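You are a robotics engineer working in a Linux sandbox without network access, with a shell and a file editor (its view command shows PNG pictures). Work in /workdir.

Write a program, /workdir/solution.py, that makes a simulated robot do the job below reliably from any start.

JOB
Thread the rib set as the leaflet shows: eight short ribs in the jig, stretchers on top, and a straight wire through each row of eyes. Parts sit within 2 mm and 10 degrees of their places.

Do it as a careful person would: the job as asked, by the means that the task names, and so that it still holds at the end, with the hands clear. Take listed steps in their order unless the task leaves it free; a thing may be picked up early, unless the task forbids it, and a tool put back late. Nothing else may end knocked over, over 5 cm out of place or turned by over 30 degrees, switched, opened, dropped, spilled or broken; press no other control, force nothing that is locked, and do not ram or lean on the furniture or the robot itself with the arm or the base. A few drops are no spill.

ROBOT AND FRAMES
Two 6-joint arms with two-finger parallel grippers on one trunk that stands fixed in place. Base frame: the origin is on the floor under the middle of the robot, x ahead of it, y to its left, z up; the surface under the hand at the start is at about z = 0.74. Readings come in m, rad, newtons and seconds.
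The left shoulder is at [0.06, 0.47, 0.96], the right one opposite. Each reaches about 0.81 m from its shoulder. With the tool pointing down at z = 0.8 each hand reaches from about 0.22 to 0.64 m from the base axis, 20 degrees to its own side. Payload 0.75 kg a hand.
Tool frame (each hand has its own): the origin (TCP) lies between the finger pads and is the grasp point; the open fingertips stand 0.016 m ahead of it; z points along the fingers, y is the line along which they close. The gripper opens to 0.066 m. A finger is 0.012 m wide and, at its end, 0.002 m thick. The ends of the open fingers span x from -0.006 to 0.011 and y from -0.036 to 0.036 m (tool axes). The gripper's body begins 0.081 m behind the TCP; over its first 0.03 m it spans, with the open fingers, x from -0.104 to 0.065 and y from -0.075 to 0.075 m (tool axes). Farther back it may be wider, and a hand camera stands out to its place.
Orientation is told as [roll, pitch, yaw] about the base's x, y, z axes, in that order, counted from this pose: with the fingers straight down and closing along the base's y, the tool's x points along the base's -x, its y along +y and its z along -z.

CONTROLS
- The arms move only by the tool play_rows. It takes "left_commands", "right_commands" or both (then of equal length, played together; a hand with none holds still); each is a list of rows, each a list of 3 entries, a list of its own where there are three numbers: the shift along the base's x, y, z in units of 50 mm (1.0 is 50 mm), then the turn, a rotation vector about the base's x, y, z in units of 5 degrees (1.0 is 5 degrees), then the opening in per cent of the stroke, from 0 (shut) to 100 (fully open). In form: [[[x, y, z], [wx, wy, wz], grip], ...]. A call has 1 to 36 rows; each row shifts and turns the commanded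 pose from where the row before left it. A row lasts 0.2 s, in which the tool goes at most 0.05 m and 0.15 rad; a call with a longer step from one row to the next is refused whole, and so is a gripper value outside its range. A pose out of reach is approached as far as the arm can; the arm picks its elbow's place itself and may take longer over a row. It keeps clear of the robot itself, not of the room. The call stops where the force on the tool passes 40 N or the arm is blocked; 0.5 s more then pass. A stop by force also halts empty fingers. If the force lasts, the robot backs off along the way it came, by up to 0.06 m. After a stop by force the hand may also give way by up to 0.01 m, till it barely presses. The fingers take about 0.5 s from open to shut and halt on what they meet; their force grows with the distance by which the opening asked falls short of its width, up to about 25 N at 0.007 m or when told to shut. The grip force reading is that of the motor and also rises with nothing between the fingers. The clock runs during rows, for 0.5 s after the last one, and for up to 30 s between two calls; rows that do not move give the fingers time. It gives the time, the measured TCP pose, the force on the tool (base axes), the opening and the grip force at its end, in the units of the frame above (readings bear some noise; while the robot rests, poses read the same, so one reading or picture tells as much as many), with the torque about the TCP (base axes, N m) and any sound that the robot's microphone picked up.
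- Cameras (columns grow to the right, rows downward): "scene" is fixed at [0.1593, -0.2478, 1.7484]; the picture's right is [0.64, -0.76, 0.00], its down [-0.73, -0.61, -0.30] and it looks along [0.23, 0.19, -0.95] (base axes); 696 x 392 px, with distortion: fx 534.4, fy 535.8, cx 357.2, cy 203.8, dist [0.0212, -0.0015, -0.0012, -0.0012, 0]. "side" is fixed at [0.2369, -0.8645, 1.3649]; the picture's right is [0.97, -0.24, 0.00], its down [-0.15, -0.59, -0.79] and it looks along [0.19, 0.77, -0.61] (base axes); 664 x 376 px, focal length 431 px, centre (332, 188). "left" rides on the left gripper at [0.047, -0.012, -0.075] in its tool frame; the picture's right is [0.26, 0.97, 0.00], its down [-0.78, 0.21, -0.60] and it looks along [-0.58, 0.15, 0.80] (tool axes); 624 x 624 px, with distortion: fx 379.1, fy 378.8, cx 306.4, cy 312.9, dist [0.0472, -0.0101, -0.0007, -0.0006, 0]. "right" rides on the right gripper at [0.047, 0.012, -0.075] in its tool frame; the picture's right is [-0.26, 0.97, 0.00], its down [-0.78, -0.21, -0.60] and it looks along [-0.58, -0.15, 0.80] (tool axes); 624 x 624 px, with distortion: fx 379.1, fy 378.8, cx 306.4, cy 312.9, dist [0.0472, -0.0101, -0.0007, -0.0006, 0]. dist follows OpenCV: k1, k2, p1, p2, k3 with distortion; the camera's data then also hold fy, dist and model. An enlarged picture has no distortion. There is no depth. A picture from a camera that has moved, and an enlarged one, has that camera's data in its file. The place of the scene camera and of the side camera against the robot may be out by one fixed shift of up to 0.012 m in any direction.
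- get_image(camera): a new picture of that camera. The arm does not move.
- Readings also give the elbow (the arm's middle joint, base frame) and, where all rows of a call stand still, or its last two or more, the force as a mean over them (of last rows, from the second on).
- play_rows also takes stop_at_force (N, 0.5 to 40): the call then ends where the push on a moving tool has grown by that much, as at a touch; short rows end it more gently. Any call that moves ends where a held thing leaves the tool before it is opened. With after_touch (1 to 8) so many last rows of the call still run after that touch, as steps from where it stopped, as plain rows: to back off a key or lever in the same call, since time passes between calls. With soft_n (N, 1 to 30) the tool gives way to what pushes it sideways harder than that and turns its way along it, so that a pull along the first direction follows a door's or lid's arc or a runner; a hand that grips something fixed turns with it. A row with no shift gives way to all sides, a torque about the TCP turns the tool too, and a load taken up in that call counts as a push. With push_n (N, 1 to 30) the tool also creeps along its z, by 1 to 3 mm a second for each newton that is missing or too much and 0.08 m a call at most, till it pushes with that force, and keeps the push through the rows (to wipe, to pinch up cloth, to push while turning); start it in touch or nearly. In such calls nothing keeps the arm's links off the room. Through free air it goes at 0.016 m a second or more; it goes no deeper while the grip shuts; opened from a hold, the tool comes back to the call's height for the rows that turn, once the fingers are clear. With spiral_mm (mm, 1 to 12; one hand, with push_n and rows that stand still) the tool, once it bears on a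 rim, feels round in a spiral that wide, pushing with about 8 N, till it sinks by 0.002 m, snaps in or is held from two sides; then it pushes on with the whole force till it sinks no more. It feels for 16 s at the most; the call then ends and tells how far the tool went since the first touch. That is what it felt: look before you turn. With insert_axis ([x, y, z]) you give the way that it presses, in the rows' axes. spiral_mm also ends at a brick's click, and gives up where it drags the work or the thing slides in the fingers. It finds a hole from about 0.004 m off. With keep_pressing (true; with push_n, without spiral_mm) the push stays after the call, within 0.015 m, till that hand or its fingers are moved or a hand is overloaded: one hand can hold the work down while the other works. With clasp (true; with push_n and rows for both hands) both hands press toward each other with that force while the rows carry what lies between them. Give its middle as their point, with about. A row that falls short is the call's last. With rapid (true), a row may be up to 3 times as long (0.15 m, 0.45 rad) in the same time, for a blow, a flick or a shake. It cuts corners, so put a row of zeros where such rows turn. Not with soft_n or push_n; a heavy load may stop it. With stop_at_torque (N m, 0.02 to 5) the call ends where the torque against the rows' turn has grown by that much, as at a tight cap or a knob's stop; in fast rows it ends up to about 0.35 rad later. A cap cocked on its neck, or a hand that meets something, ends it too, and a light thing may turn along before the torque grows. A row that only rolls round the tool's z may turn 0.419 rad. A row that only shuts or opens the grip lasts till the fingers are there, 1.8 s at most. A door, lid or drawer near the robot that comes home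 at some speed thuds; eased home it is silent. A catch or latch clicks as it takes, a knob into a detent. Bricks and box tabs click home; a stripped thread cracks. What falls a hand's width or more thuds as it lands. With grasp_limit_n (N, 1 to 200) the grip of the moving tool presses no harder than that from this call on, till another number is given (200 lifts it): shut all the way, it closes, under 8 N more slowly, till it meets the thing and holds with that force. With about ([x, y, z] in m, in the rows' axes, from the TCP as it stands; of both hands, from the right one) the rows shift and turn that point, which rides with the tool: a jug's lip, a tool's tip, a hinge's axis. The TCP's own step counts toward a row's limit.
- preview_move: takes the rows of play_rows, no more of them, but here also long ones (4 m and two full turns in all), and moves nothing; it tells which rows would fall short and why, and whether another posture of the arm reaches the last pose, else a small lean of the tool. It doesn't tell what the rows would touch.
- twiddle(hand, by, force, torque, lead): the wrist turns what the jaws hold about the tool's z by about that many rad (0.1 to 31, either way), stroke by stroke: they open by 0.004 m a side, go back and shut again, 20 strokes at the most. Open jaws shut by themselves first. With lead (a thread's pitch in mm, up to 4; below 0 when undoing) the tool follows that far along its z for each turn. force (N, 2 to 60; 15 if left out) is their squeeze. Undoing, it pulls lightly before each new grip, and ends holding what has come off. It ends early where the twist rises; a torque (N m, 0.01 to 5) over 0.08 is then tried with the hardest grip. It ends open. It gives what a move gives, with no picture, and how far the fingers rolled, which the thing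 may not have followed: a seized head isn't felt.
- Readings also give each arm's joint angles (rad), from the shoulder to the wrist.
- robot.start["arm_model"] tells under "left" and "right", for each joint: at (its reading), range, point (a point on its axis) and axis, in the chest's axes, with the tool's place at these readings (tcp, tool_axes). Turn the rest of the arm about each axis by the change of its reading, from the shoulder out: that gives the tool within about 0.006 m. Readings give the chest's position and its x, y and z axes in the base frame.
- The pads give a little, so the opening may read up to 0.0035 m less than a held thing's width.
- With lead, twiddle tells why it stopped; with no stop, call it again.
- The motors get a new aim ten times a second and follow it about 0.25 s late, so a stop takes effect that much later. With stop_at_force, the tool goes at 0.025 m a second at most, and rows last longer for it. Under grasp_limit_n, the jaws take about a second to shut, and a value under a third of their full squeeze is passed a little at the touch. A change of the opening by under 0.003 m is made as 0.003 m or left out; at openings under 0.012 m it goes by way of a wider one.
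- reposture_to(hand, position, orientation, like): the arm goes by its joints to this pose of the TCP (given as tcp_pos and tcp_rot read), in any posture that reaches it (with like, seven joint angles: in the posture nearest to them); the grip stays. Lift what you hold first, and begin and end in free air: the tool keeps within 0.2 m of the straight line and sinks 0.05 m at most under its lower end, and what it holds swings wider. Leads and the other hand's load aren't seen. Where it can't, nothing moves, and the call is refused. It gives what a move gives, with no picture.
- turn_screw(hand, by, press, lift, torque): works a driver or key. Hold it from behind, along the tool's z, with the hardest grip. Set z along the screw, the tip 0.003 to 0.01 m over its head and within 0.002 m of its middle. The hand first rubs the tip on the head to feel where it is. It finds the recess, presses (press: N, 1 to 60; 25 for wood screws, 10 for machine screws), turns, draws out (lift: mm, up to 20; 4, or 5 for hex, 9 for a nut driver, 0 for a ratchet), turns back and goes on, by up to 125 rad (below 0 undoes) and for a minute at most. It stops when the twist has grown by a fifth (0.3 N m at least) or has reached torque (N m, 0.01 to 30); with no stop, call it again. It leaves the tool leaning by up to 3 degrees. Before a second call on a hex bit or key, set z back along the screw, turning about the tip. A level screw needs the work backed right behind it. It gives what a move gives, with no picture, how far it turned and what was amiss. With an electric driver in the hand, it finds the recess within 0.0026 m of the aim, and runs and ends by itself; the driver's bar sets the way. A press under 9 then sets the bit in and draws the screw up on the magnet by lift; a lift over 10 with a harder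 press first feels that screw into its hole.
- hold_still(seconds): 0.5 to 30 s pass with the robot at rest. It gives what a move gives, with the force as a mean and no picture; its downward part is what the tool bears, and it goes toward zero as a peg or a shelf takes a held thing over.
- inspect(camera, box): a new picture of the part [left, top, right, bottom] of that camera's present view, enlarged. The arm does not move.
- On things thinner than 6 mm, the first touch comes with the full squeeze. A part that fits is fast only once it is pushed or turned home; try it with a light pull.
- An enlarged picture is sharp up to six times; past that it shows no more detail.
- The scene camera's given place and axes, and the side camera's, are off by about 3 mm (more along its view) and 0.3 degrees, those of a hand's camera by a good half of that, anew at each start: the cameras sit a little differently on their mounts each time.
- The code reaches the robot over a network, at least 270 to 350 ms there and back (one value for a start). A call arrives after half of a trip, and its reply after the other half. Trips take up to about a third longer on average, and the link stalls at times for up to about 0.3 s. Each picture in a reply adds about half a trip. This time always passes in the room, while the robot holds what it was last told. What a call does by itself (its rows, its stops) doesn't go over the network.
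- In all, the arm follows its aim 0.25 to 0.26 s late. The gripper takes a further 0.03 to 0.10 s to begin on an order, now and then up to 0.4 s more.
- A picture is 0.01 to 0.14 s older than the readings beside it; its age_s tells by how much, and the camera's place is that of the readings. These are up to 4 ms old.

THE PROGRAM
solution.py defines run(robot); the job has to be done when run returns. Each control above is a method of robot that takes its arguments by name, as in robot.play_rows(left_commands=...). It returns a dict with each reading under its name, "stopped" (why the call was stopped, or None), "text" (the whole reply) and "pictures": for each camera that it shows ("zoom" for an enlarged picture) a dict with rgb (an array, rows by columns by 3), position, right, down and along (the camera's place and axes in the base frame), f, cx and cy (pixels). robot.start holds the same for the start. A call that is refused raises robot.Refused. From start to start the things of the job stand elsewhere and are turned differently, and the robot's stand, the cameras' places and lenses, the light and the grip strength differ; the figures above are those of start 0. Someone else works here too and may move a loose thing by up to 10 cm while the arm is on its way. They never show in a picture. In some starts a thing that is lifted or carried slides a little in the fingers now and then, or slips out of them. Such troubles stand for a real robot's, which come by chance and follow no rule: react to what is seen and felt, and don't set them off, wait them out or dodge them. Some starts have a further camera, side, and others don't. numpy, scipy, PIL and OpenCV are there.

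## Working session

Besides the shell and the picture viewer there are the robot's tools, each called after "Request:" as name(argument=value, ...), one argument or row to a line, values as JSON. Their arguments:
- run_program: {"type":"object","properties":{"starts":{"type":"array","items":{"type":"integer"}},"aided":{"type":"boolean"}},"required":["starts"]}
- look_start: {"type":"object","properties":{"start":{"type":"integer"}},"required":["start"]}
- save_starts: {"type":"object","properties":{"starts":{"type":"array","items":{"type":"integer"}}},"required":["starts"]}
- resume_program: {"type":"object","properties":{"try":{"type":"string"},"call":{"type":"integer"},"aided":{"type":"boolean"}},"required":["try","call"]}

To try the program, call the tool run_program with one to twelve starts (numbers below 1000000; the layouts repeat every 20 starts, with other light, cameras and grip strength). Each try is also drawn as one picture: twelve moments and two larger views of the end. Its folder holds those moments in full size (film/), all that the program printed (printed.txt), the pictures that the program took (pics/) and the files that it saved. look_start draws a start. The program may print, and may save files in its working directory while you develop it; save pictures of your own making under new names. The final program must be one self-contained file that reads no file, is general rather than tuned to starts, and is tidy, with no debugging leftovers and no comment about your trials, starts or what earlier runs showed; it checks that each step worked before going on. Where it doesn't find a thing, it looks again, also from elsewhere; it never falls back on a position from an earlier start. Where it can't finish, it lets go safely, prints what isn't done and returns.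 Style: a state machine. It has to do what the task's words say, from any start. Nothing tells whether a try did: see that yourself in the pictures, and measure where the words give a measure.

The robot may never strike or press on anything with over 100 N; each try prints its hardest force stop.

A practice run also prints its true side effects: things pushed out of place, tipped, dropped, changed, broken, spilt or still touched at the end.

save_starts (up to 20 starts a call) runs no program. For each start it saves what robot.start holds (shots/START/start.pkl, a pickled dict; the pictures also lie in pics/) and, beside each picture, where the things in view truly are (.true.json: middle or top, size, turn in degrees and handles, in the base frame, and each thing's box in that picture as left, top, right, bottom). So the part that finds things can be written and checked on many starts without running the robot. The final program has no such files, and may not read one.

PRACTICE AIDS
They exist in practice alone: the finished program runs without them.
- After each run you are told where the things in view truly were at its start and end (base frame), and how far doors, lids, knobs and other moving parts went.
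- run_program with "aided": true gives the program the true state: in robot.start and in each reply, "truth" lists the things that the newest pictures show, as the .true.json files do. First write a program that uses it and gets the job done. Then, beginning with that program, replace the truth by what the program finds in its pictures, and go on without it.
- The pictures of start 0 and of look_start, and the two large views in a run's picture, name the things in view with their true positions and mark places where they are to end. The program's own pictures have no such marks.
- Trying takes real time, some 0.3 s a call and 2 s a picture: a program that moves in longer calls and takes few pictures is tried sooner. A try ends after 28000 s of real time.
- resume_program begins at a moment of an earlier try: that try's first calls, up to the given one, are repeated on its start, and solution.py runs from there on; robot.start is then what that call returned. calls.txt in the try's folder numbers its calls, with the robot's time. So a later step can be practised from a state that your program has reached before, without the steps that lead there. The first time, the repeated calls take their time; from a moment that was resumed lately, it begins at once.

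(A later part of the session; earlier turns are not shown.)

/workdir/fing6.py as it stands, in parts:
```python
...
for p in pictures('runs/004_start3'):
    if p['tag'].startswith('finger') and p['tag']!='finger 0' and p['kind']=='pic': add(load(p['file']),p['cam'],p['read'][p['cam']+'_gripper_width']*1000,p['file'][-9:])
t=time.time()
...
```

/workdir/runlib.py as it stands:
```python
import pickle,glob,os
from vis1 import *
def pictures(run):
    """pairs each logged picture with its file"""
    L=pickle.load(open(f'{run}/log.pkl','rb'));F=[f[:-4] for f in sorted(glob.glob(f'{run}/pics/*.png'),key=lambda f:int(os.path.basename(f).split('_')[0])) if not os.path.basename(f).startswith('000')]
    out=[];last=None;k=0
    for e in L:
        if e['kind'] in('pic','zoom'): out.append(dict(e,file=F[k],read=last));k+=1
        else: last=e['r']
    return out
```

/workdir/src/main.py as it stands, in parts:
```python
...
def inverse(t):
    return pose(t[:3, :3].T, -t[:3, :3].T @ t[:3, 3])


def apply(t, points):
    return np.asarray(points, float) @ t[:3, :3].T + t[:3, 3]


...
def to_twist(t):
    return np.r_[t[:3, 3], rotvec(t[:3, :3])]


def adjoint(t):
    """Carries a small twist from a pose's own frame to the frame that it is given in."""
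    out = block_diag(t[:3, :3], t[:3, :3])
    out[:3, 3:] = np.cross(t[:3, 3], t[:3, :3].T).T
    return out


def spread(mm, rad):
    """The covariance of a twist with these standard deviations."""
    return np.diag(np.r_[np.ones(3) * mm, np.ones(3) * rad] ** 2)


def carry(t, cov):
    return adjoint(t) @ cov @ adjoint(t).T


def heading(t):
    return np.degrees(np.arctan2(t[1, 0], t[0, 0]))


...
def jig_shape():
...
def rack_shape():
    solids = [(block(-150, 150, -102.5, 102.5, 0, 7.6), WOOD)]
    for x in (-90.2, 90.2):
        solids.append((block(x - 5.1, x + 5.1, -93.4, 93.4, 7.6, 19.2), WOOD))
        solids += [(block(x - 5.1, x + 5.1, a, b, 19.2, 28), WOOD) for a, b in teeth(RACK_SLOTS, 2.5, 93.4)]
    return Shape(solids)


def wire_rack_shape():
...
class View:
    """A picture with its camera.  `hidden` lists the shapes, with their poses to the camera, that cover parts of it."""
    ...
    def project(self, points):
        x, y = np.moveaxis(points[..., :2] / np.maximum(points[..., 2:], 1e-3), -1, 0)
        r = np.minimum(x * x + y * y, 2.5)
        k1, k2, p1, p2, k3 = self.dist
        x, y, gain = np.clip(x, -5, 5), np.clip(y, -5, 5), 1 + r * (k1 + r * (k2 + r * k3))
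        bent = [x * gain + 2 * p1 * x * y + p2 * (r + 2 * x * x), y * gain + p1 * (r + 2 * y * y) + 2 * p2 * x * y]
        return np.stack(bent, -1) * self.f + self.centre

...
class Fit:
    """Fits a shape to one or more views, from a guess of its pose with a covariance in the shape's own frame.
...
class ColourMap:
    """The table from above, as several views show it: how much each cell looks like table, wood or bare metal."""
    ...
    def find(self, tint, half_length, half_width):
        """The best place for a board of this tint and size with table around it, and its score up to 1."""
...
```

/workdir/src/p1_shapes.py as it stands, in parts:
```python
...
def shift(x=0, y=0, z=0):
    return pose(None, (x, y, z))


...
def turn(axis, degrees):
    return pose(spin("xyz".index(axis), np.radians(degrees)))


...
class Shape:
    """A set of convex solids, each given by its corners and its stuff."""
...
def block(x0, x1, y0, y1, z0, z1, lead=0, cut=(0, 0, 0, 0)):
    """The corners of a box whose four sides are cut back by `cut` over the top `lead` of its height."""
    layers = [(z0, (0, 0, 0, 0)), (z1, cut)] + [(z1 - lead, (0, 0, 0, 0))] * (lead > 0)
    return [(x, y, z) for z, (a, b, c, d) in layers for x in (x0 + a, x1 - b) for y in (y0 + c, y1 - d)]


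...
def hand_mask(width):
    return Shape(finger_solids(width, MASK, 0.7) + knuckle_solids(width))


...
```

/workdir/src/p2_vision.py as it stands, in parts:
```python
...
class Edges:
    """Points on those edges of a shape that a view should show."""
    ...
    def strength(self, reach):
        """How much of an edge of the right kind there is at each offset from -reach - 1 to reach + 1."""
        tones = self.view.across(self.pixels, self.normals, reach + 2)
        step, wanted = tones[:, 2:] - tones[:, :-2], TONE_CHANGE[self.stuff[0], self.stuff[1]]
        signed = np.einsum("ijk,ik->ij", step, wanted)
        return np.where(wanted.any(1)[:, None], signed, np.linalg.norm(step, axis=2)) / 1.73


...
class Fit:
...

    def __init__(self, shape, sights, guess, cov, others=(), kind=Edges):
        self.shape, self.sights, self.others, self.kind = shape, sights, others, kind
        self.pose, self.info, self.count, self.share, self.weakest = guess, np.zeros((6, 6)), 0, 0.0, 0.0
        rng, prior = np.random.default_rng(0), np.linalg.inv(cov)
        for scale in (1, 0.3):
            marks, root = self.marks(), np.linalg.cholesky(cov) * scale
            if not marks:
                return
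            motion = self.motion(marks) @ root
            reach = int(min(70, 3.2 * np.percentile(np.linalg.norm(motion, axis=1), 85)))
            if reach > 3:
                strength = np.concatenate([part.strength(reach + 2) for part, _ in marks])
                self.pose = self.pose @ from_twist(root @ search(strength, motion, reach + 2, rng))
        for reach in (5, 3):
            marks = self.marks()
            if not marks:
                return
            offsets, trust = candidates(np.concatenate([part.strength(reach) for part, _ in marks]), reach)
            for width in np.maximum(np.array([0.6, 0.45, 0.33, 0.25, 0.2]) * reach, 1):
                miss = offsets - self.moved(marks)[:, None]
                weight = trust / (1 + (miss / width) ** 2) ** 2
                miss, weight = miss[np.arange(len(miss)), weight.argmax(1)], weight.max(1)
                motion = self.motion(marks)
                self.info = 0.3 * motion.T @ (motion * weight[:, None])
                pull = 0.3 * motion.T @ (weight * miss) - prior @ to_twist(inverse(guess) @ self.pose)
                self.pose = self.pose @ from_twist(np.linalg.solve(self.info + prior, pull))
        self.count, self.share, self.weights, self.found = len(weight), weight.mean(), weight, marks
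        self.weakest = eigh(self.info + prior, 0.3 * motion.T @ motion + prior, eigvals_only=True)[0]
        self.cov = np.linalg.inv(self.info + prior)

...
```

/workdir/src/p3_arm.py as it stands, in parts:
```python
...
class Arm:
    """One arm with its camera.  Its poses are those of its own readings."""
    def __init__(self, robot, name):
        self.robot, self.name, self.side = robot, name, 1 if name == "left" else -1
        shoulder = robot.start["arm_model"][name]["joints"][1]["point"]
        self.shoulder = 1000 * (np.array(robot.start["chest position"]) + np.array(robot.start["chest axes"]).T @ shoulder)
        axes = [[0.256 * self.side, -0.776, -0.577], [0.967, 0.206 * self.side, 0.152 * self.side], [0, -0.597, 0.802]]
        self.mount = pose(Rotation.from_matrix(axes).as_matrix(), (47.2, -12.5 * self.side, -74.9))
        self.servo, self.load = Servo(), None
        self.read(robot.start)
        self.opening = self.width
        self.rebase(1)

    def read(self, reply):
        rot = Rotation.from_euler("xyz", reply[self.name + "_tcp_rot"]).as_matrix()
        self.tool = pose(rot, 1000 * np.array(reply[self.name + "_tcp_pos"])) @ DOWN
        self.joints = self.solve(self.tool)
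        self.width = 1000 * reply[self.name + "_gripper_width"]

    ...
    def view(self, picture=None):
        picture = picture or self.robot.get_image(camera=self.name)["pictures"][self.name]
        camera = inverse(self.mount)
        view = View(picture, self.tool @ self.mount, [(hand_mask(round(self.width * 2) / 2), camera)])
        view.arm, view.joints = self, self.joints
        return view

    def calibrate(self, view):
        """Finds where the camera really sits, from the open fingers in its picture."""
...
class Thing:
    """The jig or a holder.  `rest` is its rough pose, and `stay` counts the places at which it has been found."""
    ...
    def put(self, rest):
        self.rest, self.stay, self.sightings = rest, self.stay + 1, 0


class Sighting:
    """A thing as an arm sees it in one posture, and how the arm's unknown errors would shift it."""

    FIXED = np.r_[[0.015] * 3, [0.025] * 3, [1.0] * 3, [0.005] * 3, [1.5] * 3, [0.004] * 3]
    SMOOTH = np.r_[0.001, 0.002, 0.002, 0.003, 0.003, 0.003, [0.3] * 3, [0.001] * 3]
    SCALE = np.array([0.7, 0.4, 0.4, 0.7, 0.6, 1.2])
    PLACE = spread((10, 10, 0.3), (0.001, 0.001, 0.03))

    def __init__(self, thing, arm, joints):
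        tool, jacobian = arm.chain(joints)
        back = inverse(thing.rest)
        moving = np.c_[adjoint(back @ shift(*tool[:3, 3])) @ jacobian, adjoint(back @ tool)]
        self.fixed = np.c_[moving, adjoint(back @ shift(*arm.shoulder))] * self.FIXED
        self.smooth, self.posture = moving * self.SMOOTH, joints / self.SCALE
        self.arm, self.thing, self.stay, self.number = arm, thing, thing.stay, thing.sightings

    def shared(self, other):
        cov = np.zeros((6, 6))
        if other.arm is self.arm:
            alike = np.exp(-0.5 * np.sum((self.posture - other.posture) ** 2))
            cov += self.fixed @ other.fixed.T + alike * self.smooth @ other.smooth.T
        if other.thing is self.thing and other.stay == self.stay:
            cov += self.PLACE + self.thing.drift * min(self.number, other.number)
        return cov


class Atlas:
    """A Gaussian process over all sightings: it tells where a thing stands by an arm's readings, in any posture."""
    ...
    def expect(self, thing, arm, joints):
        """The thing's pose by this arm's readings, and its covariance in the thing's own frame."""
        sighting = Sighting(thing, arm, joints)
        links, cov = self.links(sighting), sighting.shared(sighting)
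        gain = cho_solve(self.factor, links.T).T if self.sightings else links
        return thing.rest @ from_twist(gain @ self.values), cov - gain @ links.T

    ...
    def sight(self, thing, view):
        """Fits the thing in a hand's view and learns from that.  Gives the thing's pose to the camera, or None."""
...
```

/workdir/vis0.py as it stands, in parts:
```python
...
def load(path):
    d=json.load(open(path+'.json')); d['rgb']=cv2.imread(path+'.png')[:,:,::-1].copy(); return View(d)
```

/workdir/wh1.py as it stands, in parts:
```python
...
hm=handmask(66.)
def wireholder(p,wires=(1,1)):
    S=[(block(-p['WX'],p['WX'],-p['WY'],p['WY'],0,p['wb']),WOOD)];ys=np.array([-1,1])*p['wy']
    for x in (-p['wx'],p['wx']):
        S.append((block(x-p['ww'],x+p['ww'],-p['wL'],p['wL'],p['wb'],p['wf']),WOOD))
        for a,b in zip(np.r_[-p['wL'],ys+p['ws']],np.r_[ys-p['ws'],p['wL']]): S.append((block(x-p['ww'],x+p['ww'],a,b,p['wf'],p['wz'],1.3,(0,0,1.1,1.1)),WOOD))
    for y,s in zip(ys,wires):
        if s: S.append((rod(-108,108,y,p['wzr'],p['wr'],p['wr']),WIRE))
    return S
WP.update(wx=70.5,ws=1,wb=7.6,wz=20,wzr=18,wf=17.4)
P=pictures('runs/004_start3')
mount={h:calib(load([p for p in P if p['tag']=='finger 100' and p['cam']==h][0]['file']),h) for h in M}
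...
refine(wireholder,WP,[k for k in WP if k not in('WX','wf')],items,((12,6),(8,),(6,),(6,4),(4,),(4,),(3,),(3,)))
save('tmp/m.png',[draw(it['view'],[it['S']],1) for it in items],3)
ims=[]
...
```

```bash
cd /workdir/src && python3 - <<'EOF'
s=open('p3_arm.py').read()
a=s.index('        shoulder = robot.start["arm_model"]');b=s.index('        axes = [[0.256')
s=s[:a]+'        self.shoulder = np.array([60.0, 470 * self.side, 960])\n'+s[b:]
s=s.replace('''        cov = np.zeros((6, 6))
        if other.arm''','''        cov = self.TABLE_HEIGHT.copy()
        if other.arm''').replace('''    PLACE = spread((10, 10, 0.3), (0.001, 0.001, 0.03))
''','''    PLACE, TABLE_HEIGHT = spread((10, 10, 0.3), (0.001, 0.001, 0.03)), spread((0, 0, 3), 0)
''')
open('p3_arm.py','w').write(s)
EOF
cd /workdir; cat src/p[0-9]_*.py > src/main.py
cat > dv.py <<'EOF'
import sys;sys.path.insert(0,'/workdir/src')
import main
from main import *
import pickle,json,time,glob,os
np.set_printoptions(precision=2,suppress=True,linewidth=190)
def loadpic(path):
    d=json.load(open(path+'.json')); d['rgb']=cv2.imread(path+'.png')[:,:,::-1].copy(); return d
def overlay(view,fits,k=1):
    im=cv2.resize(view.rgb,None,fx=k,fy=k,interpolation=cv2.INTER_CUBIC);im=np.clip(255*(im/255.)**.7,0,255).astype(np.uint8)
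    for f in fits:
        if not f.count: continue
        n=0
        for part,frame in f.found:
            w=f.weights[n:n+len(part)];n+=len(part)
            if part.view is not view: continue
            for (u,v),ww in zip(view.project(apply(frame@f.pose,part.points)),w): cv2.circle(im,(int((u+.5)*k*16-8),int((v+.5)*k*16-8)),18,(0,255,0) if ww>.3 else (255,0,0),-1,cv2.LINE_AA,4)
    return im
def save(name,ims,cols=2):
    h=max(i.shape[0] for i in ims);w=max(i.shape[1] for i in ims);rows=-(-len(ims)//cols)
    m=np.zeros((rows*h,cols*w,3),np.uint8)
    for k,i in enumerate(ims): m[k//cols*h:k//cols*h+i.shape[0],k%cols*w:k%cols*w+i.shape[1]]=i
    cv2.imwrite(name,m[:,:,::-1])
FITS=[]
_init=Fit.__init__
def init(self,*a,**k): _init(self,*a,**k);FITS.append(self)
Fit.__init__=init
EOF
cat > t2.py <<'EOF'
from dv import *
from runlib import pictures
class R: start=pickle.load(open('shots/3/start.pkl','rb'))
arms={h:Arm(R,h) for h in('left','right')}
for h,a in arms.items(): print(a.calibrate(a.view(R.start['pictures'][h])),FITS[-1].share,a.mount[:3,3])
jig=Thing('jig',jig_shape(),'metal',(160,105),32,0);rack=Thing('rack',rack_shape(),'wood',(150,102.5),30,.05);wr=Thing('wr',wire_rack_shape(),'wood',(115,37.5),20,.05)
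cm=ColourMap([View(p) for p in R.start['pictures'].values()]);at=Atlas()
for t in(jig,rack,wr): t.put(cm.find(t.tint,*t.half_size)[1])
ims=[]
def go(t,v,tag):
    t0=time.time();pl,cov=at.expect(t,v.arm,v.joints);r=at.sight(t,v);f=FITS[-1];nh=inverse(pl)@v.arm.tool
    e=adjoint(inverse(nh))@to_twist(f.pose);sd=np.sqrt(np.diag(carry(inverse(nh),cov)))
    print(v.arm.name[0],t.name,tag,'ok' if r is not None else 'NO',f.count,'%.2f %.2f'%(f.share,f.weakest),e*np.repeat([1,1e3],3),np.round(sd*np.repeat([1,1e3],3),1),'%.2fs'%(time.time()-t0))
    if tag in('holder','start') or r is None: ims.append(overlay(v,[f]))
for h,t in(('left',rack),('right',jig),('right',wr)): go(t,arms[h].view(R.start['pictures'][h]),'start')
for p in pictures('runs/004_start3'):
    t={'jig':jig,'rand':jig,'holder':rack,'wireholder':wr,'finger 0':jig,'finger 25':jig}.get(p['tag'])
    if t and p['kind']=='pic':
        a=arms[p['cam']];a.read(p['read']);go(t,a.view(loadpic(p['file'])),p['tag'])
save('tmp/m.png',ims[:12],4)
for t in(jig,rack,wr): print(t.rest[:3,3],heading(t.rest))
pickle.dump((at.values,at.cov),open('tmp/at.pkl','wb'))
EOF
python3 t2.py
```

```text
True 0.8486441371483252 [ 45.18 -12.87 -74.3 ]
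True 0.842469345994695 [ 47.14  13.12 -75.06]
l rack start ok 182 0.88 0.78 [  2.56   2.8   -2.18 -19.27   9.    -6.3 ] [12.  12.5  7.3 27.8 32.2 42.5] 0.10s
r jig start ok 363 0.93 0.85 [  7.33   7.13   3.52 -16.26 -24.93 -50.95] [13.4 12.7  9.6 32.1 26.9 43.1] 0.19s
r wr start ok 101 0.78 0.71 [ 3.19  3.35  0.15 -0.74 -0.67 -1.69] [13.2 11.3  1.2  5.7  4.  35.7] 0.03s
l jig jig ok 225 0.91 0.86 [-2.16 -4.61  2.68  0.   -2.   21.08] [ 7.7  6.6  3.6 10.9  6.9 26.6] 0.10s
l jig rand ok 236 0.90 0.84 [ 0.06  0.21  0.24  0.92 -2.7   0.79] [0.8 0.7 0.8 3.6 5.  3. ] 0.06s
l jig rand ok 229 0.92 0.89 [ 0.11 -0.02  0.32  0.54 -1.15  1.38] [0.5 0.6 0.7 2.6 4.4 2.7] 0.05s
l jig rand ok 226 0.92 0.87 [ 0.06  0.14  0.15  0.51 -1.57  0.68] [0.5 0.5 0.6 2.4 4.1 2.5] 0.05s
l jig rand ok 220 0.90 0.86 [ 0.03  0.05  0.28  0.04 -1.31  0.68] [0.4 0.5 0.6 2.2 3.8 2.3] 0.05s
l jig rand ok 223 0.90 0.86 [ 0.1   0.01  0.3   0.57 -0.59  0.54] [0.4 0.5 0.5 1.9 3.6 2.1] 0.05s
l jig rand ok 219 0.90 0.86 [ 0.14  0.13  0.28  0.08 -0.93  0.3 ] [0.4 0.4 0.5 1.9 3.4 2. ] 0.05s
l jig rand ok 234 0.91 0.88 [ 0.01  0.15  0.04  0.12 -1.15  0.98] [0.4 0.4 0.5 1.7 3.2 1.9] 0.05s
l jig rand ok 221 0.90 0.87 [-0.28  0.1  -0.05  0.15 -2.04 -0.13] [0.3 0.4 0.5 1.7 3.2 1.8] 0.05s
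l jig rand ok 231 0.91 0.87 [-0.01  0.18 -0.04 -0.43 -1.22  0.19] [0.3 0.3 0.4 1.6 3.  1.7] 0.05s
l jig rand ok 212 0.90 0.85 [ 0.01 -0.03  0.21  0.47 -0.38  0.56] [0.3 0.3 0.4 1.6 2.9 1.6] 0.05s
l jig finger 25 ok 117 0.90 0.86 [-0.05  0.09 -0.05 -0.08 -0.28  0.58] [0.3 0.3 0.4 1.4 2.8 1.6] 0.06s
l jig finger 0 ok 44 1.00 1.00 [ 0.01 -0.09  0.05  0.28  0.02  0.04] [0.3 0.3 0.4 1.4 2.7 1.5] 0.06s
l jig jig ok 590 0.83 0.76 [ 0.53  1.14  0.86  0.4  -4.29  0.25] [0.5 0.7 0.7 2.2 3.1 2.2] 0.12s
l jig jig ok 202 0.93 0.86 [ 0.05  0.27  0.25 -1.51  0.03  1.19] [0.6 0.8 0.9 2.9 2.7 2.6] 0.06s
l jig jig ok 219 0.81 0.76 [-0.09 -0.25  0.01  1.24 -0.93  0.58] [1.1 0.8 1.  3.3 3.1 3.6] 0.12s
l jig jig ok 183 0.67 0.47 [ 0.2  -0.31 -0.1  -0.03  1.99 -0.99] [1.5 1.5 1.2 6.1 6.3 3.7] 0.11s
l jig jig ok 320 0.84 0.70 [-0.05 -0.12  0.63 -0.74 -3.17  0.42] [1.2 1.2 1.2 6.3 5.9 4. ] 0.10s
l jig jig ok 343 0.85 0.73 [-0.13 -0.53  0.31 -0.67 -2.94 -0.39] [0.6 0.7 0.7 3.4 3.6 3.2] 0.16s
l jig jig ok 181 0.67 0.53 [-0.06 -0.05  0.05  0.61 -0.    0.1 ] [0.3 0.3 0.4 1.9 2.3 1.9] 0.10s
l jig jig ok 461 0.71 0.45 [ 0.45 -0.21  0.49  1.71 -0.67 -0.68] [1.2 1.1 1.  4.4 4.1 5. ] 0.17s
l jig jig ok 372 0.87 0.79 [ 0.2  -0.01  0.01 -0.77 -1.03  1.81] [0.4 0.4 0.4 1.8 1.6 1.6] 0.12s
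l jig jig ok 798 0.72 0.54 [-0.14  0.45 -0.32  1.    0.17  1.39] [0.6 0.7 0.7 2.9 2.3 2.7] 0.16s
l rack holder ok 235 0.81 0.76 [-0.35 -2.03 -0.09 -1.1   1.63  0.32] [1.2 1.7 0.8 3.9 3.5 3.7] 0.17s
l rack holder ok 212 0.82 0.57 [-0.02 -0.02  0.03  0.19 -2.37  2.11] [0.9 1.2 0.7 3.4 3.  3.8] 0.11s
l rack holder ok 127 0.85 0.75 [-0.18 -0.29  0.01  0.07 -2.6   0.63] [0.8 0.9 0.8 2.7 2.9 3.3] 0.08s
l rack holder ok 162 0.91 0.86 [ 0.19  0.08 -0.03 -0.39 -2.35  0.57] [0.8 0.6 0.8 2.6 2.9 3. ] 0.14s
l rack holder ok 254 0.78 0.52 [-0.38  0.19 -0.32 -1.19  2.49  0.25] [1.  1.3 1.  4.8 3.7 4.2] 0.16s
l rack holder ok 174 0.73 0.61 [-0.1   0.1  -0.64 -1.14  2.38 -0.01] [0.8 1.3 0.8 4.5 4.1 4.3] 0.09s
l rack holder ok 166 0.67 0.52 [-0.05 -0.27 -0.52  0.5   2.21  1.19] [0.8 1.  0.9 4.3 3.7 3.7] 0.17s
l rack holder ok 143 0.90 0.81 [ 0.49  0.07  0.16 -0.03  1.14 -0.17] [0.5 0.4 0.5 2.2 2.1 2. ] 0.18s
r jig jig ok 152 0.93 0.89 [-0.34 -4.47 -0.12  5.08 -0.33 -0.8 ] [2.2 2.6 1.7 6.8 5.2 8.2] 0.23s
r jig rand ok 165 0.93 0.89 [-0.44 -0.09 -0.05 -0.5  -1.35 -0.45] [0.9 0.5 0.9 4.3 4.  2.2] 0.14s
r jig rand ok 161 0.93 0.90 [-0.19 -0.    0.15 -0.7  -0.13 -0.73] [0.7 0.4 0.8 3.5 3.9 1.7] 0.06s
r jig rand ok 161 0.92 0.89 [-0.06 -0.01  0.13 -0.35 -0.54 -0.1 ] [0.7 0.4 0.7 3.2 3.6 1.6] 0.07s
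r jig rand ok 149 0.94 0.93 [ 0.11 -0.38  0.18  0.6   0.08 -0.47] [0.6 0.3 0.6 2.8 3.5 1.4] 0.12s
r jig rand ok 155 0.92 0.88 [ 0.28 -0.31  0.37  1.1   0.81  0.31] [0.6 0.3 0.6 2.6 3.5 1.3] 0.20s
r jig rand ok 156 0.91 0.87 [-0.08  0.01  0.03 -0.3  -0.13 -0.66] [0.5 0.3 0.6 2.5 3.4 1.2] 0.08s
r jig rand ok 165 0.91 0.89 [-0.03  0.23  0.1  -1.14 -0.51 -0.47] [0.5 0.3 0.5 2.4 3.3 1.2] 0.08s
r jig rand ok 154 0.92 0.90 [-0.12 -0.05  0.01  0.14 -0.58  0.41] [0.5 0.3 0.5 2.3 3.2 1.2] 0.09s
r jig rand ok 159 0.92 0.89 [ 0.13 -0.13  0.22  0.23  0.7  -0.54] [0.5 0.3 0.5 2.1 3.1 1.1] 0.07s
r jig rand ok 155 0.93 0.90 [-0.07 -0.02  0.05 -0.04 -0.3   0.52] [0.5 0.3 0.5 2.1 3.1 1.1] 0.26s
r jig finger 25 ok 68 0.98 0.93 [-0.03  0.1   0.02 -0.2  -0.16 -0.08] [0.4 0.2 0.5 2.  3.  1. ] 0.12s
r jig finger 0 NO 36 1.00 1.00 [ 0.    0.02  0.01 -0.06  0.01 -0.02] [0.4 0.2 0.5 2.  3.  1. ] 0.12s
r jig jig ok 563 0.91 0.88 [-0.19  0.17 -0.26 -1.78 -2.79 -0.03] [0.7 0.8 0.9 3.4 3.6 2.7] 0.24s
r jig jig ok 353 0.72 0.48 [ 0.46 -0.84  0.41 -0.47  2.63 -0.37] [1.8 1.6 1.2 7.3 6.8 5.1] 0.13s
r jig jig ok 256 0.66 0.56 [-0.1  -0.24 -1.02  4.31  1.28 -1.57] [1.8 1.1 1.5 6.3 5.4 4.2] 0.15s
r jig jig ok 363 0.62 0.50 [-0.3   0.2   0.06 -2.17  1.17  1.48] [0.7 0.7 1.  3.7 3.6 2.6] 0.16s
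r jig jig ok 158 0.93 0.91 [ 0.09  0.56  0.01 -1.56  0.3   0.53] [0.6 0.6 0.8 2.9 2.5 2.3] 0.06s
r wr wireholder ok 246 0.89 0.85 [ 0.86  0.16 -0.19 -2.05  0.45 -0.23] [1.5 1.5 1.3 4.6 4.  6.1] 0.12s
r wr wireholder ok 307 0.88 0.83 [-0.3  -0.48 -0.34 -0.85  0.97  0.7 ] [0.8 0.9 0.8 3.8 3.1 3.3] 0.14s
r wr wireholder ok 234 0.90 0.85 [ 0.02  0.27 -0.41 -0.13  0.65  1.07] [1.  0.9 0.9 4.  3.6 3.7] 0.06s
r wr wireholder ok 210 0.87 0.74 [-0.23 -0.49  0.32  1.21 -1.24  2.02] [1.1 1.4 1.  5.6 3.7 4.9] 0.11s
r wr wireholder ok 178 0.91 0.85 [-0.39  0.34 -0.23  0.02 -1.43  0.8 ] [0.8 0.7 0.9 3.1 3.1 3.3] 0.17s
r wr wireholder ok 127 0.91 0.87 [ 0.16  0.12 -0.64  0.04  0.07 -0.08] [0.5 0.5 0.6 2.9 2.6 2.4] 0.03s
[414.   36.  740.5] 0.0
[414.  296.  740.5] 0.0
[ 414.  -244.   740.5] 67.5
```

```bash
cd /workdir; sed -i 's/self.info = 0.3 \* motion.T/self.info = self.TRUST * motion.T/; s/pull = 0.3 \* motion.T/pull = self.TRUST * motion.T/; s/self.info + prior, 0.3 \* motion.T/self.info + prior, self.TRUST * motion.T/' src/p2_vision.py; python3 - <<'EOF'
s=open('/workdir/src/p2_vision.py').read()
s=s.replace('''    """

    def __init__(self, shape, sights''','''    """

    TRUST = 1.5     # in one edge point, per square pixel

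    def __init__(self, shape, sights''')
open('/workdir/src/p2_vision.py','w').write(s)
EOF
cat src/p[0-9]_*.py > src/main.py; python3 t2.py
```

```text
True 0.8524485799452676 [ 45.15 -12.85 -74.31]
True 0.8542581008055109 [ 47.11  13.28 -75.04]
l rack start ok 179 0.89 0.77 [  2.28   1.32  -2.5  -23.15  10.41  -6.79] [12.  12.5  7.3 27.8 32.2 42.5] 0.10s
r jig start ok 363 0.93 0.84 [  7.49   6.97   4.05 -15.69 -25.58 -50.14] [13.4 12.7  9.6 32.1 26.9 43.1] 0.21s
r wr start ok 101 0.79 0.72 [ 4.15  3.03  0.06  1.03 -0.92 -1.95] [13.2 11.3  0.9  3.3  2.6 35.6] 0.04s
l jig jig ok 225 0.91 0.86 [-2.67 -4.6   3.47  7.16 -3.64 18.87] [ 7.7  6.5  3.5  8.5  5.8 26. ] 0.14s
l jig rand ok 236 0.91 0.84 [ 0.21  0.47  0.42  2.3  -4.33  1.7 ] [0.4 0.4 0.5 2.1 3.5 2.1] 0.07s
l jig rand ok 229 0.93 0.88 [ 0.18  0.05  0.39  1.03 -1.81  1.76] [0.3 0.4 0.4 1.5 2.8 1.7] 0.07s
l jig rand ok 226 0.92 0.86 [ 0.11  0.25  0.19  0.89 -2.03  0.83] [0.3 0.3 0.4 1.4 2.5 1.6] 0.06s
l jig rand ok 220 0.91 0.86 [ 0.03  0.06  0.36 -0.04 -1.77  0.96] [0.2 0.3 0.3 1.2 2.2 1.4] 0.06s
l jig rand ok 226 0.91 0.86 [ 0.12  0.03  0.35  0.92 -0.89  0.68] [0.2 0.3 0.3 1.1 2.  1.2] 0.06s
l jig rand ok 220 0.91 0.85 [ 0.18  0.14  0.29  0.05 -1.21  0.37] [0.2 0.3 0.3 1.  1.9 1.2] 0.06s
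l jig rand ok 233 0.92 0.87 [ 0.01  0.19  0.04  0.37 -1.22  1.14] [0.2 0.2 0.3 0.9 1.8 1.1] 0.06s
l jig rand ok 222 0.91 0.85 [-0.34  0.1   0.04  0.21 -2.39 -0.12] [0.2 0.2 0.3 0.9 1.7 1. ] 0.07s
l jig rand ok 231 0.91 0.86 [ 0.06  0.21 -0.04 -0.52 -1.45  0.28] [0.2 0.2 0.2 0.8 1.6 0.9] 0.06s
l jig rand ok 212 0.91 0.84 [ 0.02 -0.03  0.27  0.62 -0.43  0.66] [0.2 0.2 0.2 0.9 1.6 0.9] 0.07s
l jig finger 25 ok 117 0.91 0.85 [-0.06  0.11 -0.03  0.03 -0.19  0.87] [0.1 0.2 0.2 0.7 1.5 0.8] 0.07s
l jig finger 0 ok 44 1.00 1.00 [ 0.01 -0.09  0.05  0.3   0.11  0.17] [0.1 0.2 0.2 0.7 1.4 0.8] 0.07s
l jig jig ok 591 0.83 0.77 [ 0.37  0.65  0.29  0.16 -0.68 -1.65] [0.4 0.6 0.5 1.8 2.  1.8] 0.13s
l jig jig ok 202 0.93 0.84 [ 0.09  0.07  0.23 -1.54 -0.88  1.48] [0.6 0.7 0.9 2.7 2.6 2.5] 0.07s
l jig jig ok 219 0.82 0.75 [-0.11 -0.42 -0.2   1.67 -0.94  0.06] [1.  0.7 0.9 3.1 2.9 3.4] 0.29s
l jig jig ok 183 0.68 0.45 [-0.04 -0.37 -0.25 -0.49  2.2  -1.38] [1.5 1.4 1.2 5.7 5.9 3.6] 0.13s
l jig jig ok 320 0.85 0.66 [ 0.06 -0.19  0.76 -2.23 -5.47 -0.07] [1.1 1.1 1.1 5.4 4.8 3.7] 0.10s
l jig jig ok 345 0.85 0.71 [-0.11 -0.51  0.24 -1.03 -3.07 -0.56] [0.5 0.6 0.7 2.6 2.4 2.6] 0.17s
l jig jig ok 181 0.67 0.46 [-0.14 -0.06  0.16  1.05 -0.08  0.67] [0.2 0.2 0.2 1.2 1.7 1.3] 0.11s
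l jig jig ok 461 0.70 0.41 [ 0.41 -0.32  0.72  2.49 -2.1  -1.3 ] [1.2 1.  1.  4.1 3.9 4.8] 0.14s
l jig jig ok 371 0.88 0.77 [ 0.36 -0.06  0.09 -1.04 -1.63  2.35] [0.4 0.4 0.4 1.6 1.4 1.5] 0.14s
l jig jig ok 798 0.72 0.53 [-0.23  0.42 -0.45  1.83  0.46  1.43] [0.6 0.7 0.7 2.8 2.3 2.7] 0.17s
l rack holder ok 234 0.82 0.77 [ 0.21 -1.95  0.27 -1.84  0.63  0.29] [1.  1.4 0.7 3.4 3.1 3.1] 0.14s
l rack holder NO 210 0.87 0.23 [ 0.14 -0.05  0.94  0.3  -6.27  1.96] [0.9 1.  0.7 3.  2.8 3.5] 0.08s
l rack holder ok 129 0.91 0.78 [ 0.   -0.27  0.7  -0.92 -6.49  1.18] [1.  1.1 0.8 2.7 3.  3.8] 0.07s
l rack holder ok 159 0.94 0.54 [ 0.42  0.37 -0.    0.86 -3.91  0.57] [0.7 0.6 0.8 2.2 2.7 2.6] 0.09s
l rack holder ok 255 0.80 0.48 [-0.68  0.24 -0.49 -1.3   6.4   1.72] [0.9 1.2 1.  4.5 3.4 4.2] 0.11s
l rack holder ok 175 0.77 0.46 [-0.23  0.12 -0.68 -3.54  5.69  0.27] [0.8 1.2 0.8 4.2 3.5 4.2] 0.11s
l rack holder ok 166 0.72 0.45 [-0.13 -0.24 -1.19  0.6   4.59  1.96] [0.8 1.  0.9 3.9 3.  3.6] 0.12s
l rack holder ok 143 0.91 0.81 [ 0.85  0.16 -0.05  1.03  1.    0.24] [0.5 0.4 0.4 1.8 1.9 1.8] 0.05s
r jig jig ok 152 0.93 0.87 [-0.99 -3.87  0.28  5.33 -1.43  0.57] [2.  2.3 1.7 6.5 4.6 7.8] 0.17s
r jig rand ok 166 0.93 0.89 [-0.45 -0.18  0.03 -1.29 -1.91 -0.6 ] [0.5 0.3 0.6 2.6 2.9 1.5] 0.07s
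r jig rand ok 162 0.93 0.89 [-0.21 -0.09  0.17 -1.36  0.06 -0.81] [0.4 0.3 0.5 2.  2.7 1.1] 0.06s
r jig rand ok 161 0.92 0.88 [ 0.01 -0.07  0.14 -0.88 -1.    0.07] [0.4 0.2 0.4 1.8 2.4 1. ] 0.07s
r jig rand ok 150 0.95 0.93 [ 0.13 -0.39  0.16  0.4   0.23 -0.33] [0.3 0.2 0.4 1.5 2.3 0.9] 0.09s
r jig rand ok 155 0.94 0.90 [ 0.35 -0.29  0.38  1.22  0.78  0.63] [0.3 0.2 0.4 1.4 2.2 0.8] 0.07s
r jig rand ok 157 0.91 0.85 [-0.07 -0.01  0.03 -0.46 -0.17 -0.9 ] [0.3 0.2 0.3 1.3 2.1 0.8] 0.06s
r jig rand ok 166 0.91 0.87 [-0.02  0.21  0.09 -1.46 -0.55 -0.55] [0.3 0.2 0.3 1.3 2.  0.8] 0.09s
r jig rand ok 155 0.93 0.90 [-0.11 -0.05  0.03 -0.07 -0.93  0.63] [0.3 0.2 0.3 1.2 2.  0.7] 0.09s
r jig rand ok 159 0.93 0.89 [ 0.14 -0.14  0.25  0.01  0.74 -0.66] [0.2 0.2 0.3 1.1 1.9 0.7] 0.07s
r jig rand ok 155 0.93 0.90 [-0.08 -0.05  0.09 -0.26 -0.49  0.77] [0.3 0.2 0.3 1.1 1.9 0.7] 0.07s
r jig finger 25 ok 68 0.98 0.92 [-0.06  0.1   0.02 -0.19 -0.2   0.01] [0.2 0.1 0.3 1.  1.8 0.6] 0.16s
r jig finger 0 NO 36 1.00 1.00 [ 0.    0.02  0.01 -0.06  0.02 -0.02] [0.2 0.1 0.3 1.  1.8 0.6] 0.11s
r jig jig ok 563 0.91 0.87 [-0.19  0.16 -0.65 -1.86 -1.8  -0.03] [0.6 0.7 0.8 2.9 2.7 2.5] 0.18s
r jig jig ok 354 0.72 0.45 [ 0.34 -0.89  0.48 -0.47  1.02 -0.39] [1.8 1.6 1.2 7.1 6.6 5. ] 0.15s
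r jig jig ok 256 0.66 0.51 [-0.12 -0.09 -1.42  6.31  2.81 -1.19] [1.7 1.1 1.5 5.3 4.9 4.1] 0.18s
r jig jig ok 362 0.62 0.49 [-0.52  0.18  0.19 -1.61  0.97  1.26] [0.7 0.6 0.9 3.  3.  2.4] 0.19s
r jig jig ok 158 0.93 0.91 [ 0.06  0.61  0.04 -1.61  0.23  0.86] [0.6 0.6 0.8 2.6 2.4 2.3] 0.07s
r wr wireholder ok 244 0.89 0.83 [ 0.38 -0.24  0.14 -2.79 -0.58 -1.16] [1.3 1.3 1.2 4.5 3.9 4.4] 0.14s
r wr wireholder ok 308 0.88 0.81 [-0.55 -0.37 -0.3  -0.98  2.67  0.74] [0.7 0.8 0.7 3.3 2.7 3.1] 0.21s
r wr wireholder ok 234 0.90 0.85 [-0.08  0.13 -0.42  0.61  1.08  1.11] [0.9 0.9 0.8 3.3 3.4 3.2] 0.11s
r wr wireholder ok 210 0.87 0.74 [-0.18 -0.61  0.53  1.73 -2.24  2.32] [1.1 1.3 0.9 5.1 3.4 4.8] 0.14s
r wr wireholder ok 178 0.91 0.85 [-0.43  0.37 -0.19  1.11 -1.88  0.75] [0.7 0.7 0.8 2.6 2.9 3. ] 0.09s
r wr wireholder ok 127 0.94 0.90 [ 0.3   0.19 -0.95  0.52  0.12 -0.02] [0.5 0.5 0.6 2.4 2.4 2.1] 0.06s
[414.   36.  740.5] 0.0
[414.  296.  740.5] 0.0
[ 414.  -244.   740.5] 67.5
```

View /workdir/tmp/m.png

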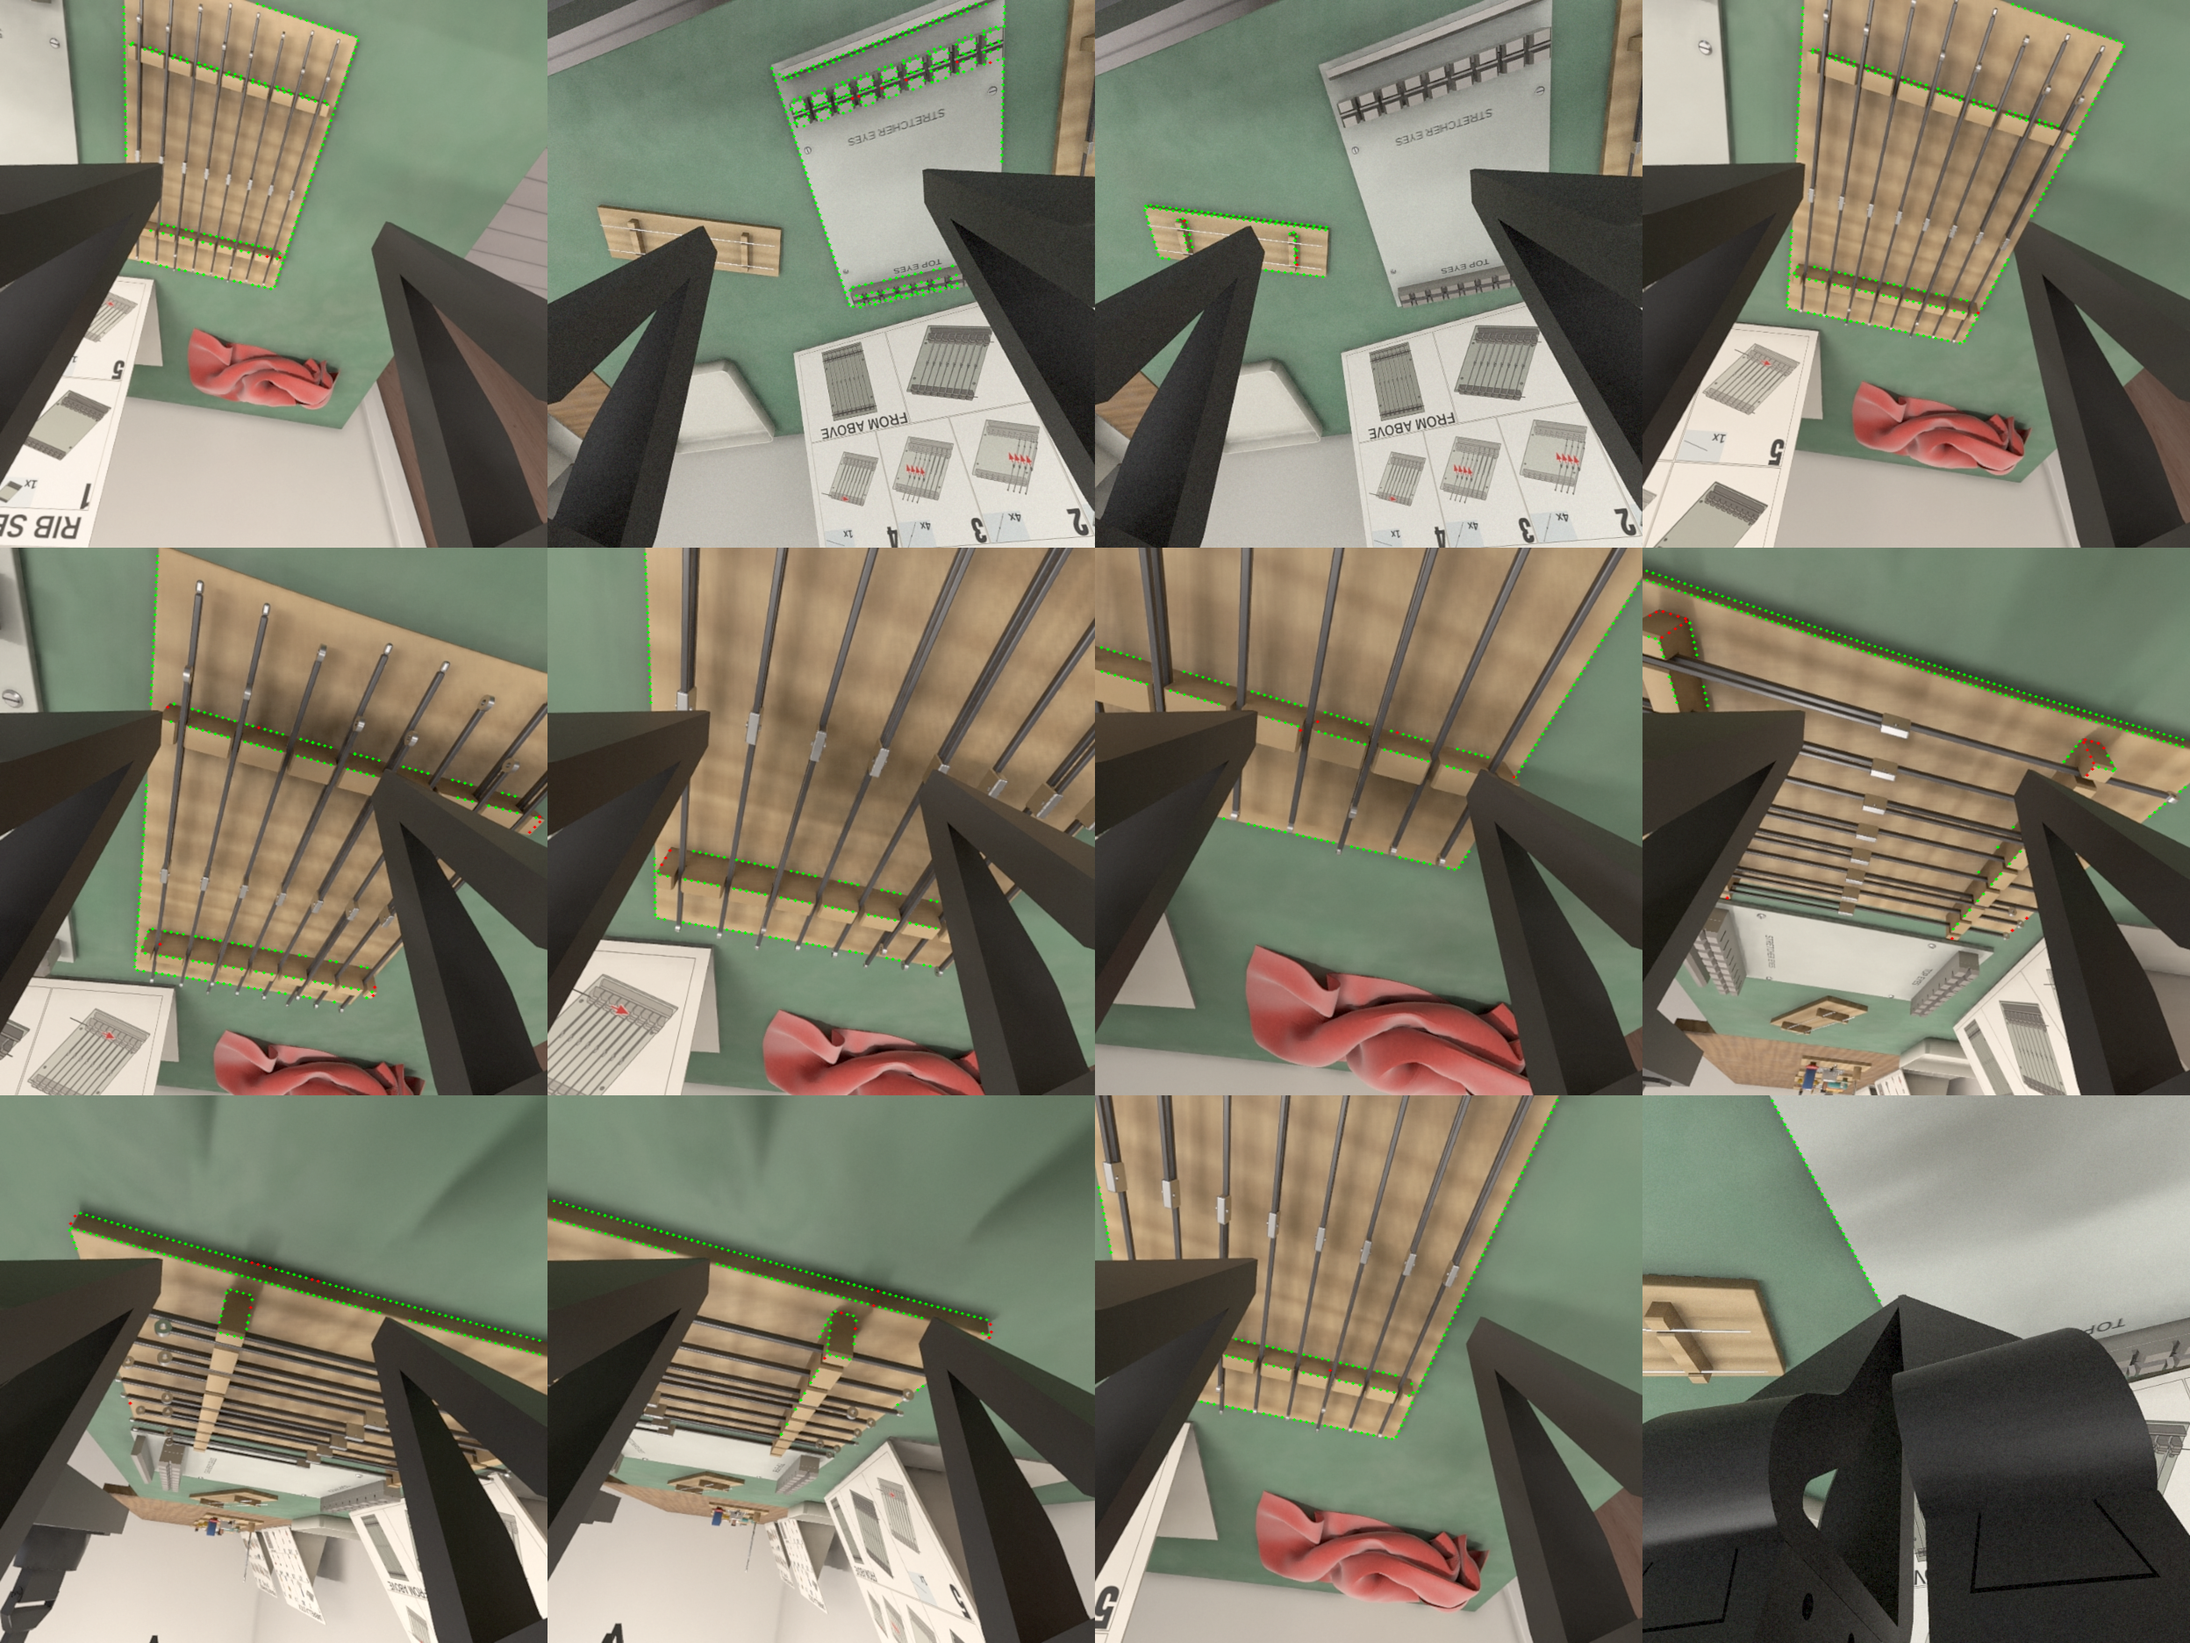

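```bash
cd /workdir; cat > t3.py <<'EOF'
from dv import *
s=Shape([(block(-115, 115, -37.5, 37.5, 0, 7.6), WOOD)]);print(len(s.edges),s.solids[0][1])
p=loadpic('runs/004_start3/pics/362_right');v=View(p)
T=inverse(v.place)@shift(407,-244,740.5)@turn('z',66)
e=Edges(v,s,T,[]);print(len(e));print(np.unique(np.round(e.points[:,1:],0),axis=0,return_counts=True))
s=wire_rack_shape();e=Edges(v,s,T,[]);print(len(e));print(np.unique(np.round(e.points[:,1:],0),axis=0,return_counts=True)[0].T)
EOF
python3 t3.py
```

```text
12 [[  -1.    -0.    -0.  -115. ]
 [   0.    -1.     0.   -37.5]
 [  -0.    -0.    -1.    -0. ]
 [  -0.    -0.     1.    -7.6]
 [   0.     1.    -0.   -37.5]
 [   1.    -0.    -0.  -115. ]]
208
(array([[-38.,   8.],
       [-37.,   8.],
       [-35.,   8.],
       [-31.,   8.],
       [-29.,   8.],
       [-26.,   8.],
       [-24.,   8.],
       [-22.,   8.],
       [-19.,   8.],
       [-18.,   8.],
       [-14.,   8.],
       [-10.,   8.],
       [ -9.,   8.],
       [ -6.,   8.],
       [ -4.,   8.],
       [ -2.,   8.],
       [  1.,   8.],
       [  2.,   8.],
       [  6.,   8.],
       [  9.,   8.],
       [ 10.,   8.],
       [ 13.,   8.],
       [ 15.,   8.],
       [ 16.,   8.],
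       [ 19.,   8.],
       [ 20.,   8.],
       [ 23.,   8.],
       [ 26.,   8.],
       [ 27.,   8.],
       [ 30.,   8.],
       [ 32.,   8.],
       [ 33.,   8.],
       [ 36.,   8.],
       [ 37.,   0.],
       [ 37.,   8.],
       [ 38.,   0.],
       [ 38.,   4.],
       [ 38.,   8.]]), array([35, 15,  2,  1,  1,  1,  1,  1,  1,  1,  2,  1,  1,  1,  1,  1,  1,  1,  2,  1,  1,  1,  1,  1,  1,  1,  2,  1,  1,  1,  1,  1,  2, 16, 11, 43,  2, 50]))
269
[[-38. -37. -35. -31. -29. -28. -26. -25. -23. -21. -20. -20. -19. -18. -16. -15. -14. -14. -13. -11. -10. -10.  -9.  -9.  -7.  -6.  -5.  -5.  -4.  -4.  -2.  -1.  -0.   1.   1.   2.   3.
    4.   5.   6.   7.   9.  10.  10.  13.  14.  16.  16.  18.  19.  20.  22.  23.  24.  26.  27.  27.  28.  28.  28.  30.  32.  33.  36.  37.  37.  38.  38.  38.]
 [  8.   8.   8.   8.   8.  12.   8.   8.  20.   8.   8.  20.   8.   8.   8.   8.   8.  20.  20.   8.   8.  20.   8.  20.   8.   8.   8.  20.   8.  20.   8.  20.   8.   8.  20.   8.  20.
    8.  20.   8.  20.   8.   8.  20.   8.  20.   8.  20.   8.   8.   8.   8.   8.  20.   8.   8.  20.   8.  12.  18.   8.   8.   8.   8.   0.   8.   0.   4.   8.]]
```

```bash
cd /workdir; cat > t3.py <<'EOF'
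from dv import *
p=loadpic('runs/004_start3/pics/192_left');v=View(p)
T=inverse(v.place)@shift(410,295,740.5)
for s in (Shape([(block(-150, 150, -102.5, 102.5, 0, 7.6), WOOD)]),rack_shape()):
    e=Edges(v,s,T,[]);print(len(e),(e.points[:,0]<-149).sum())
v.hidden=[(hand_mask(66),inverse(Arm(type('R',(),dict(start=pickle.load(open('shots/3/start.pkl','rb')))),'left').mount))]
e=Edges(v,s,T,[]);print(len(e),(e.points[:,0]<-149).sum())
print(e.strength(3)[e.points[:,0]<-149][:5])
EOF
python3 t3.py;  python3 - <<'EOF'
import cv2
im=cv2.imread('/workdir/tmp/m.png');cv2.imwrite('/workdir/tmp/m1.png',cv2.resize(im[624:1248,:624],None,fx=1.5,fy=1.5))
EOF
```

```text
148 1
233 1
210 1
[[-0. -0. -0. -0. -0. -0.  0. -0.  0.]]
```

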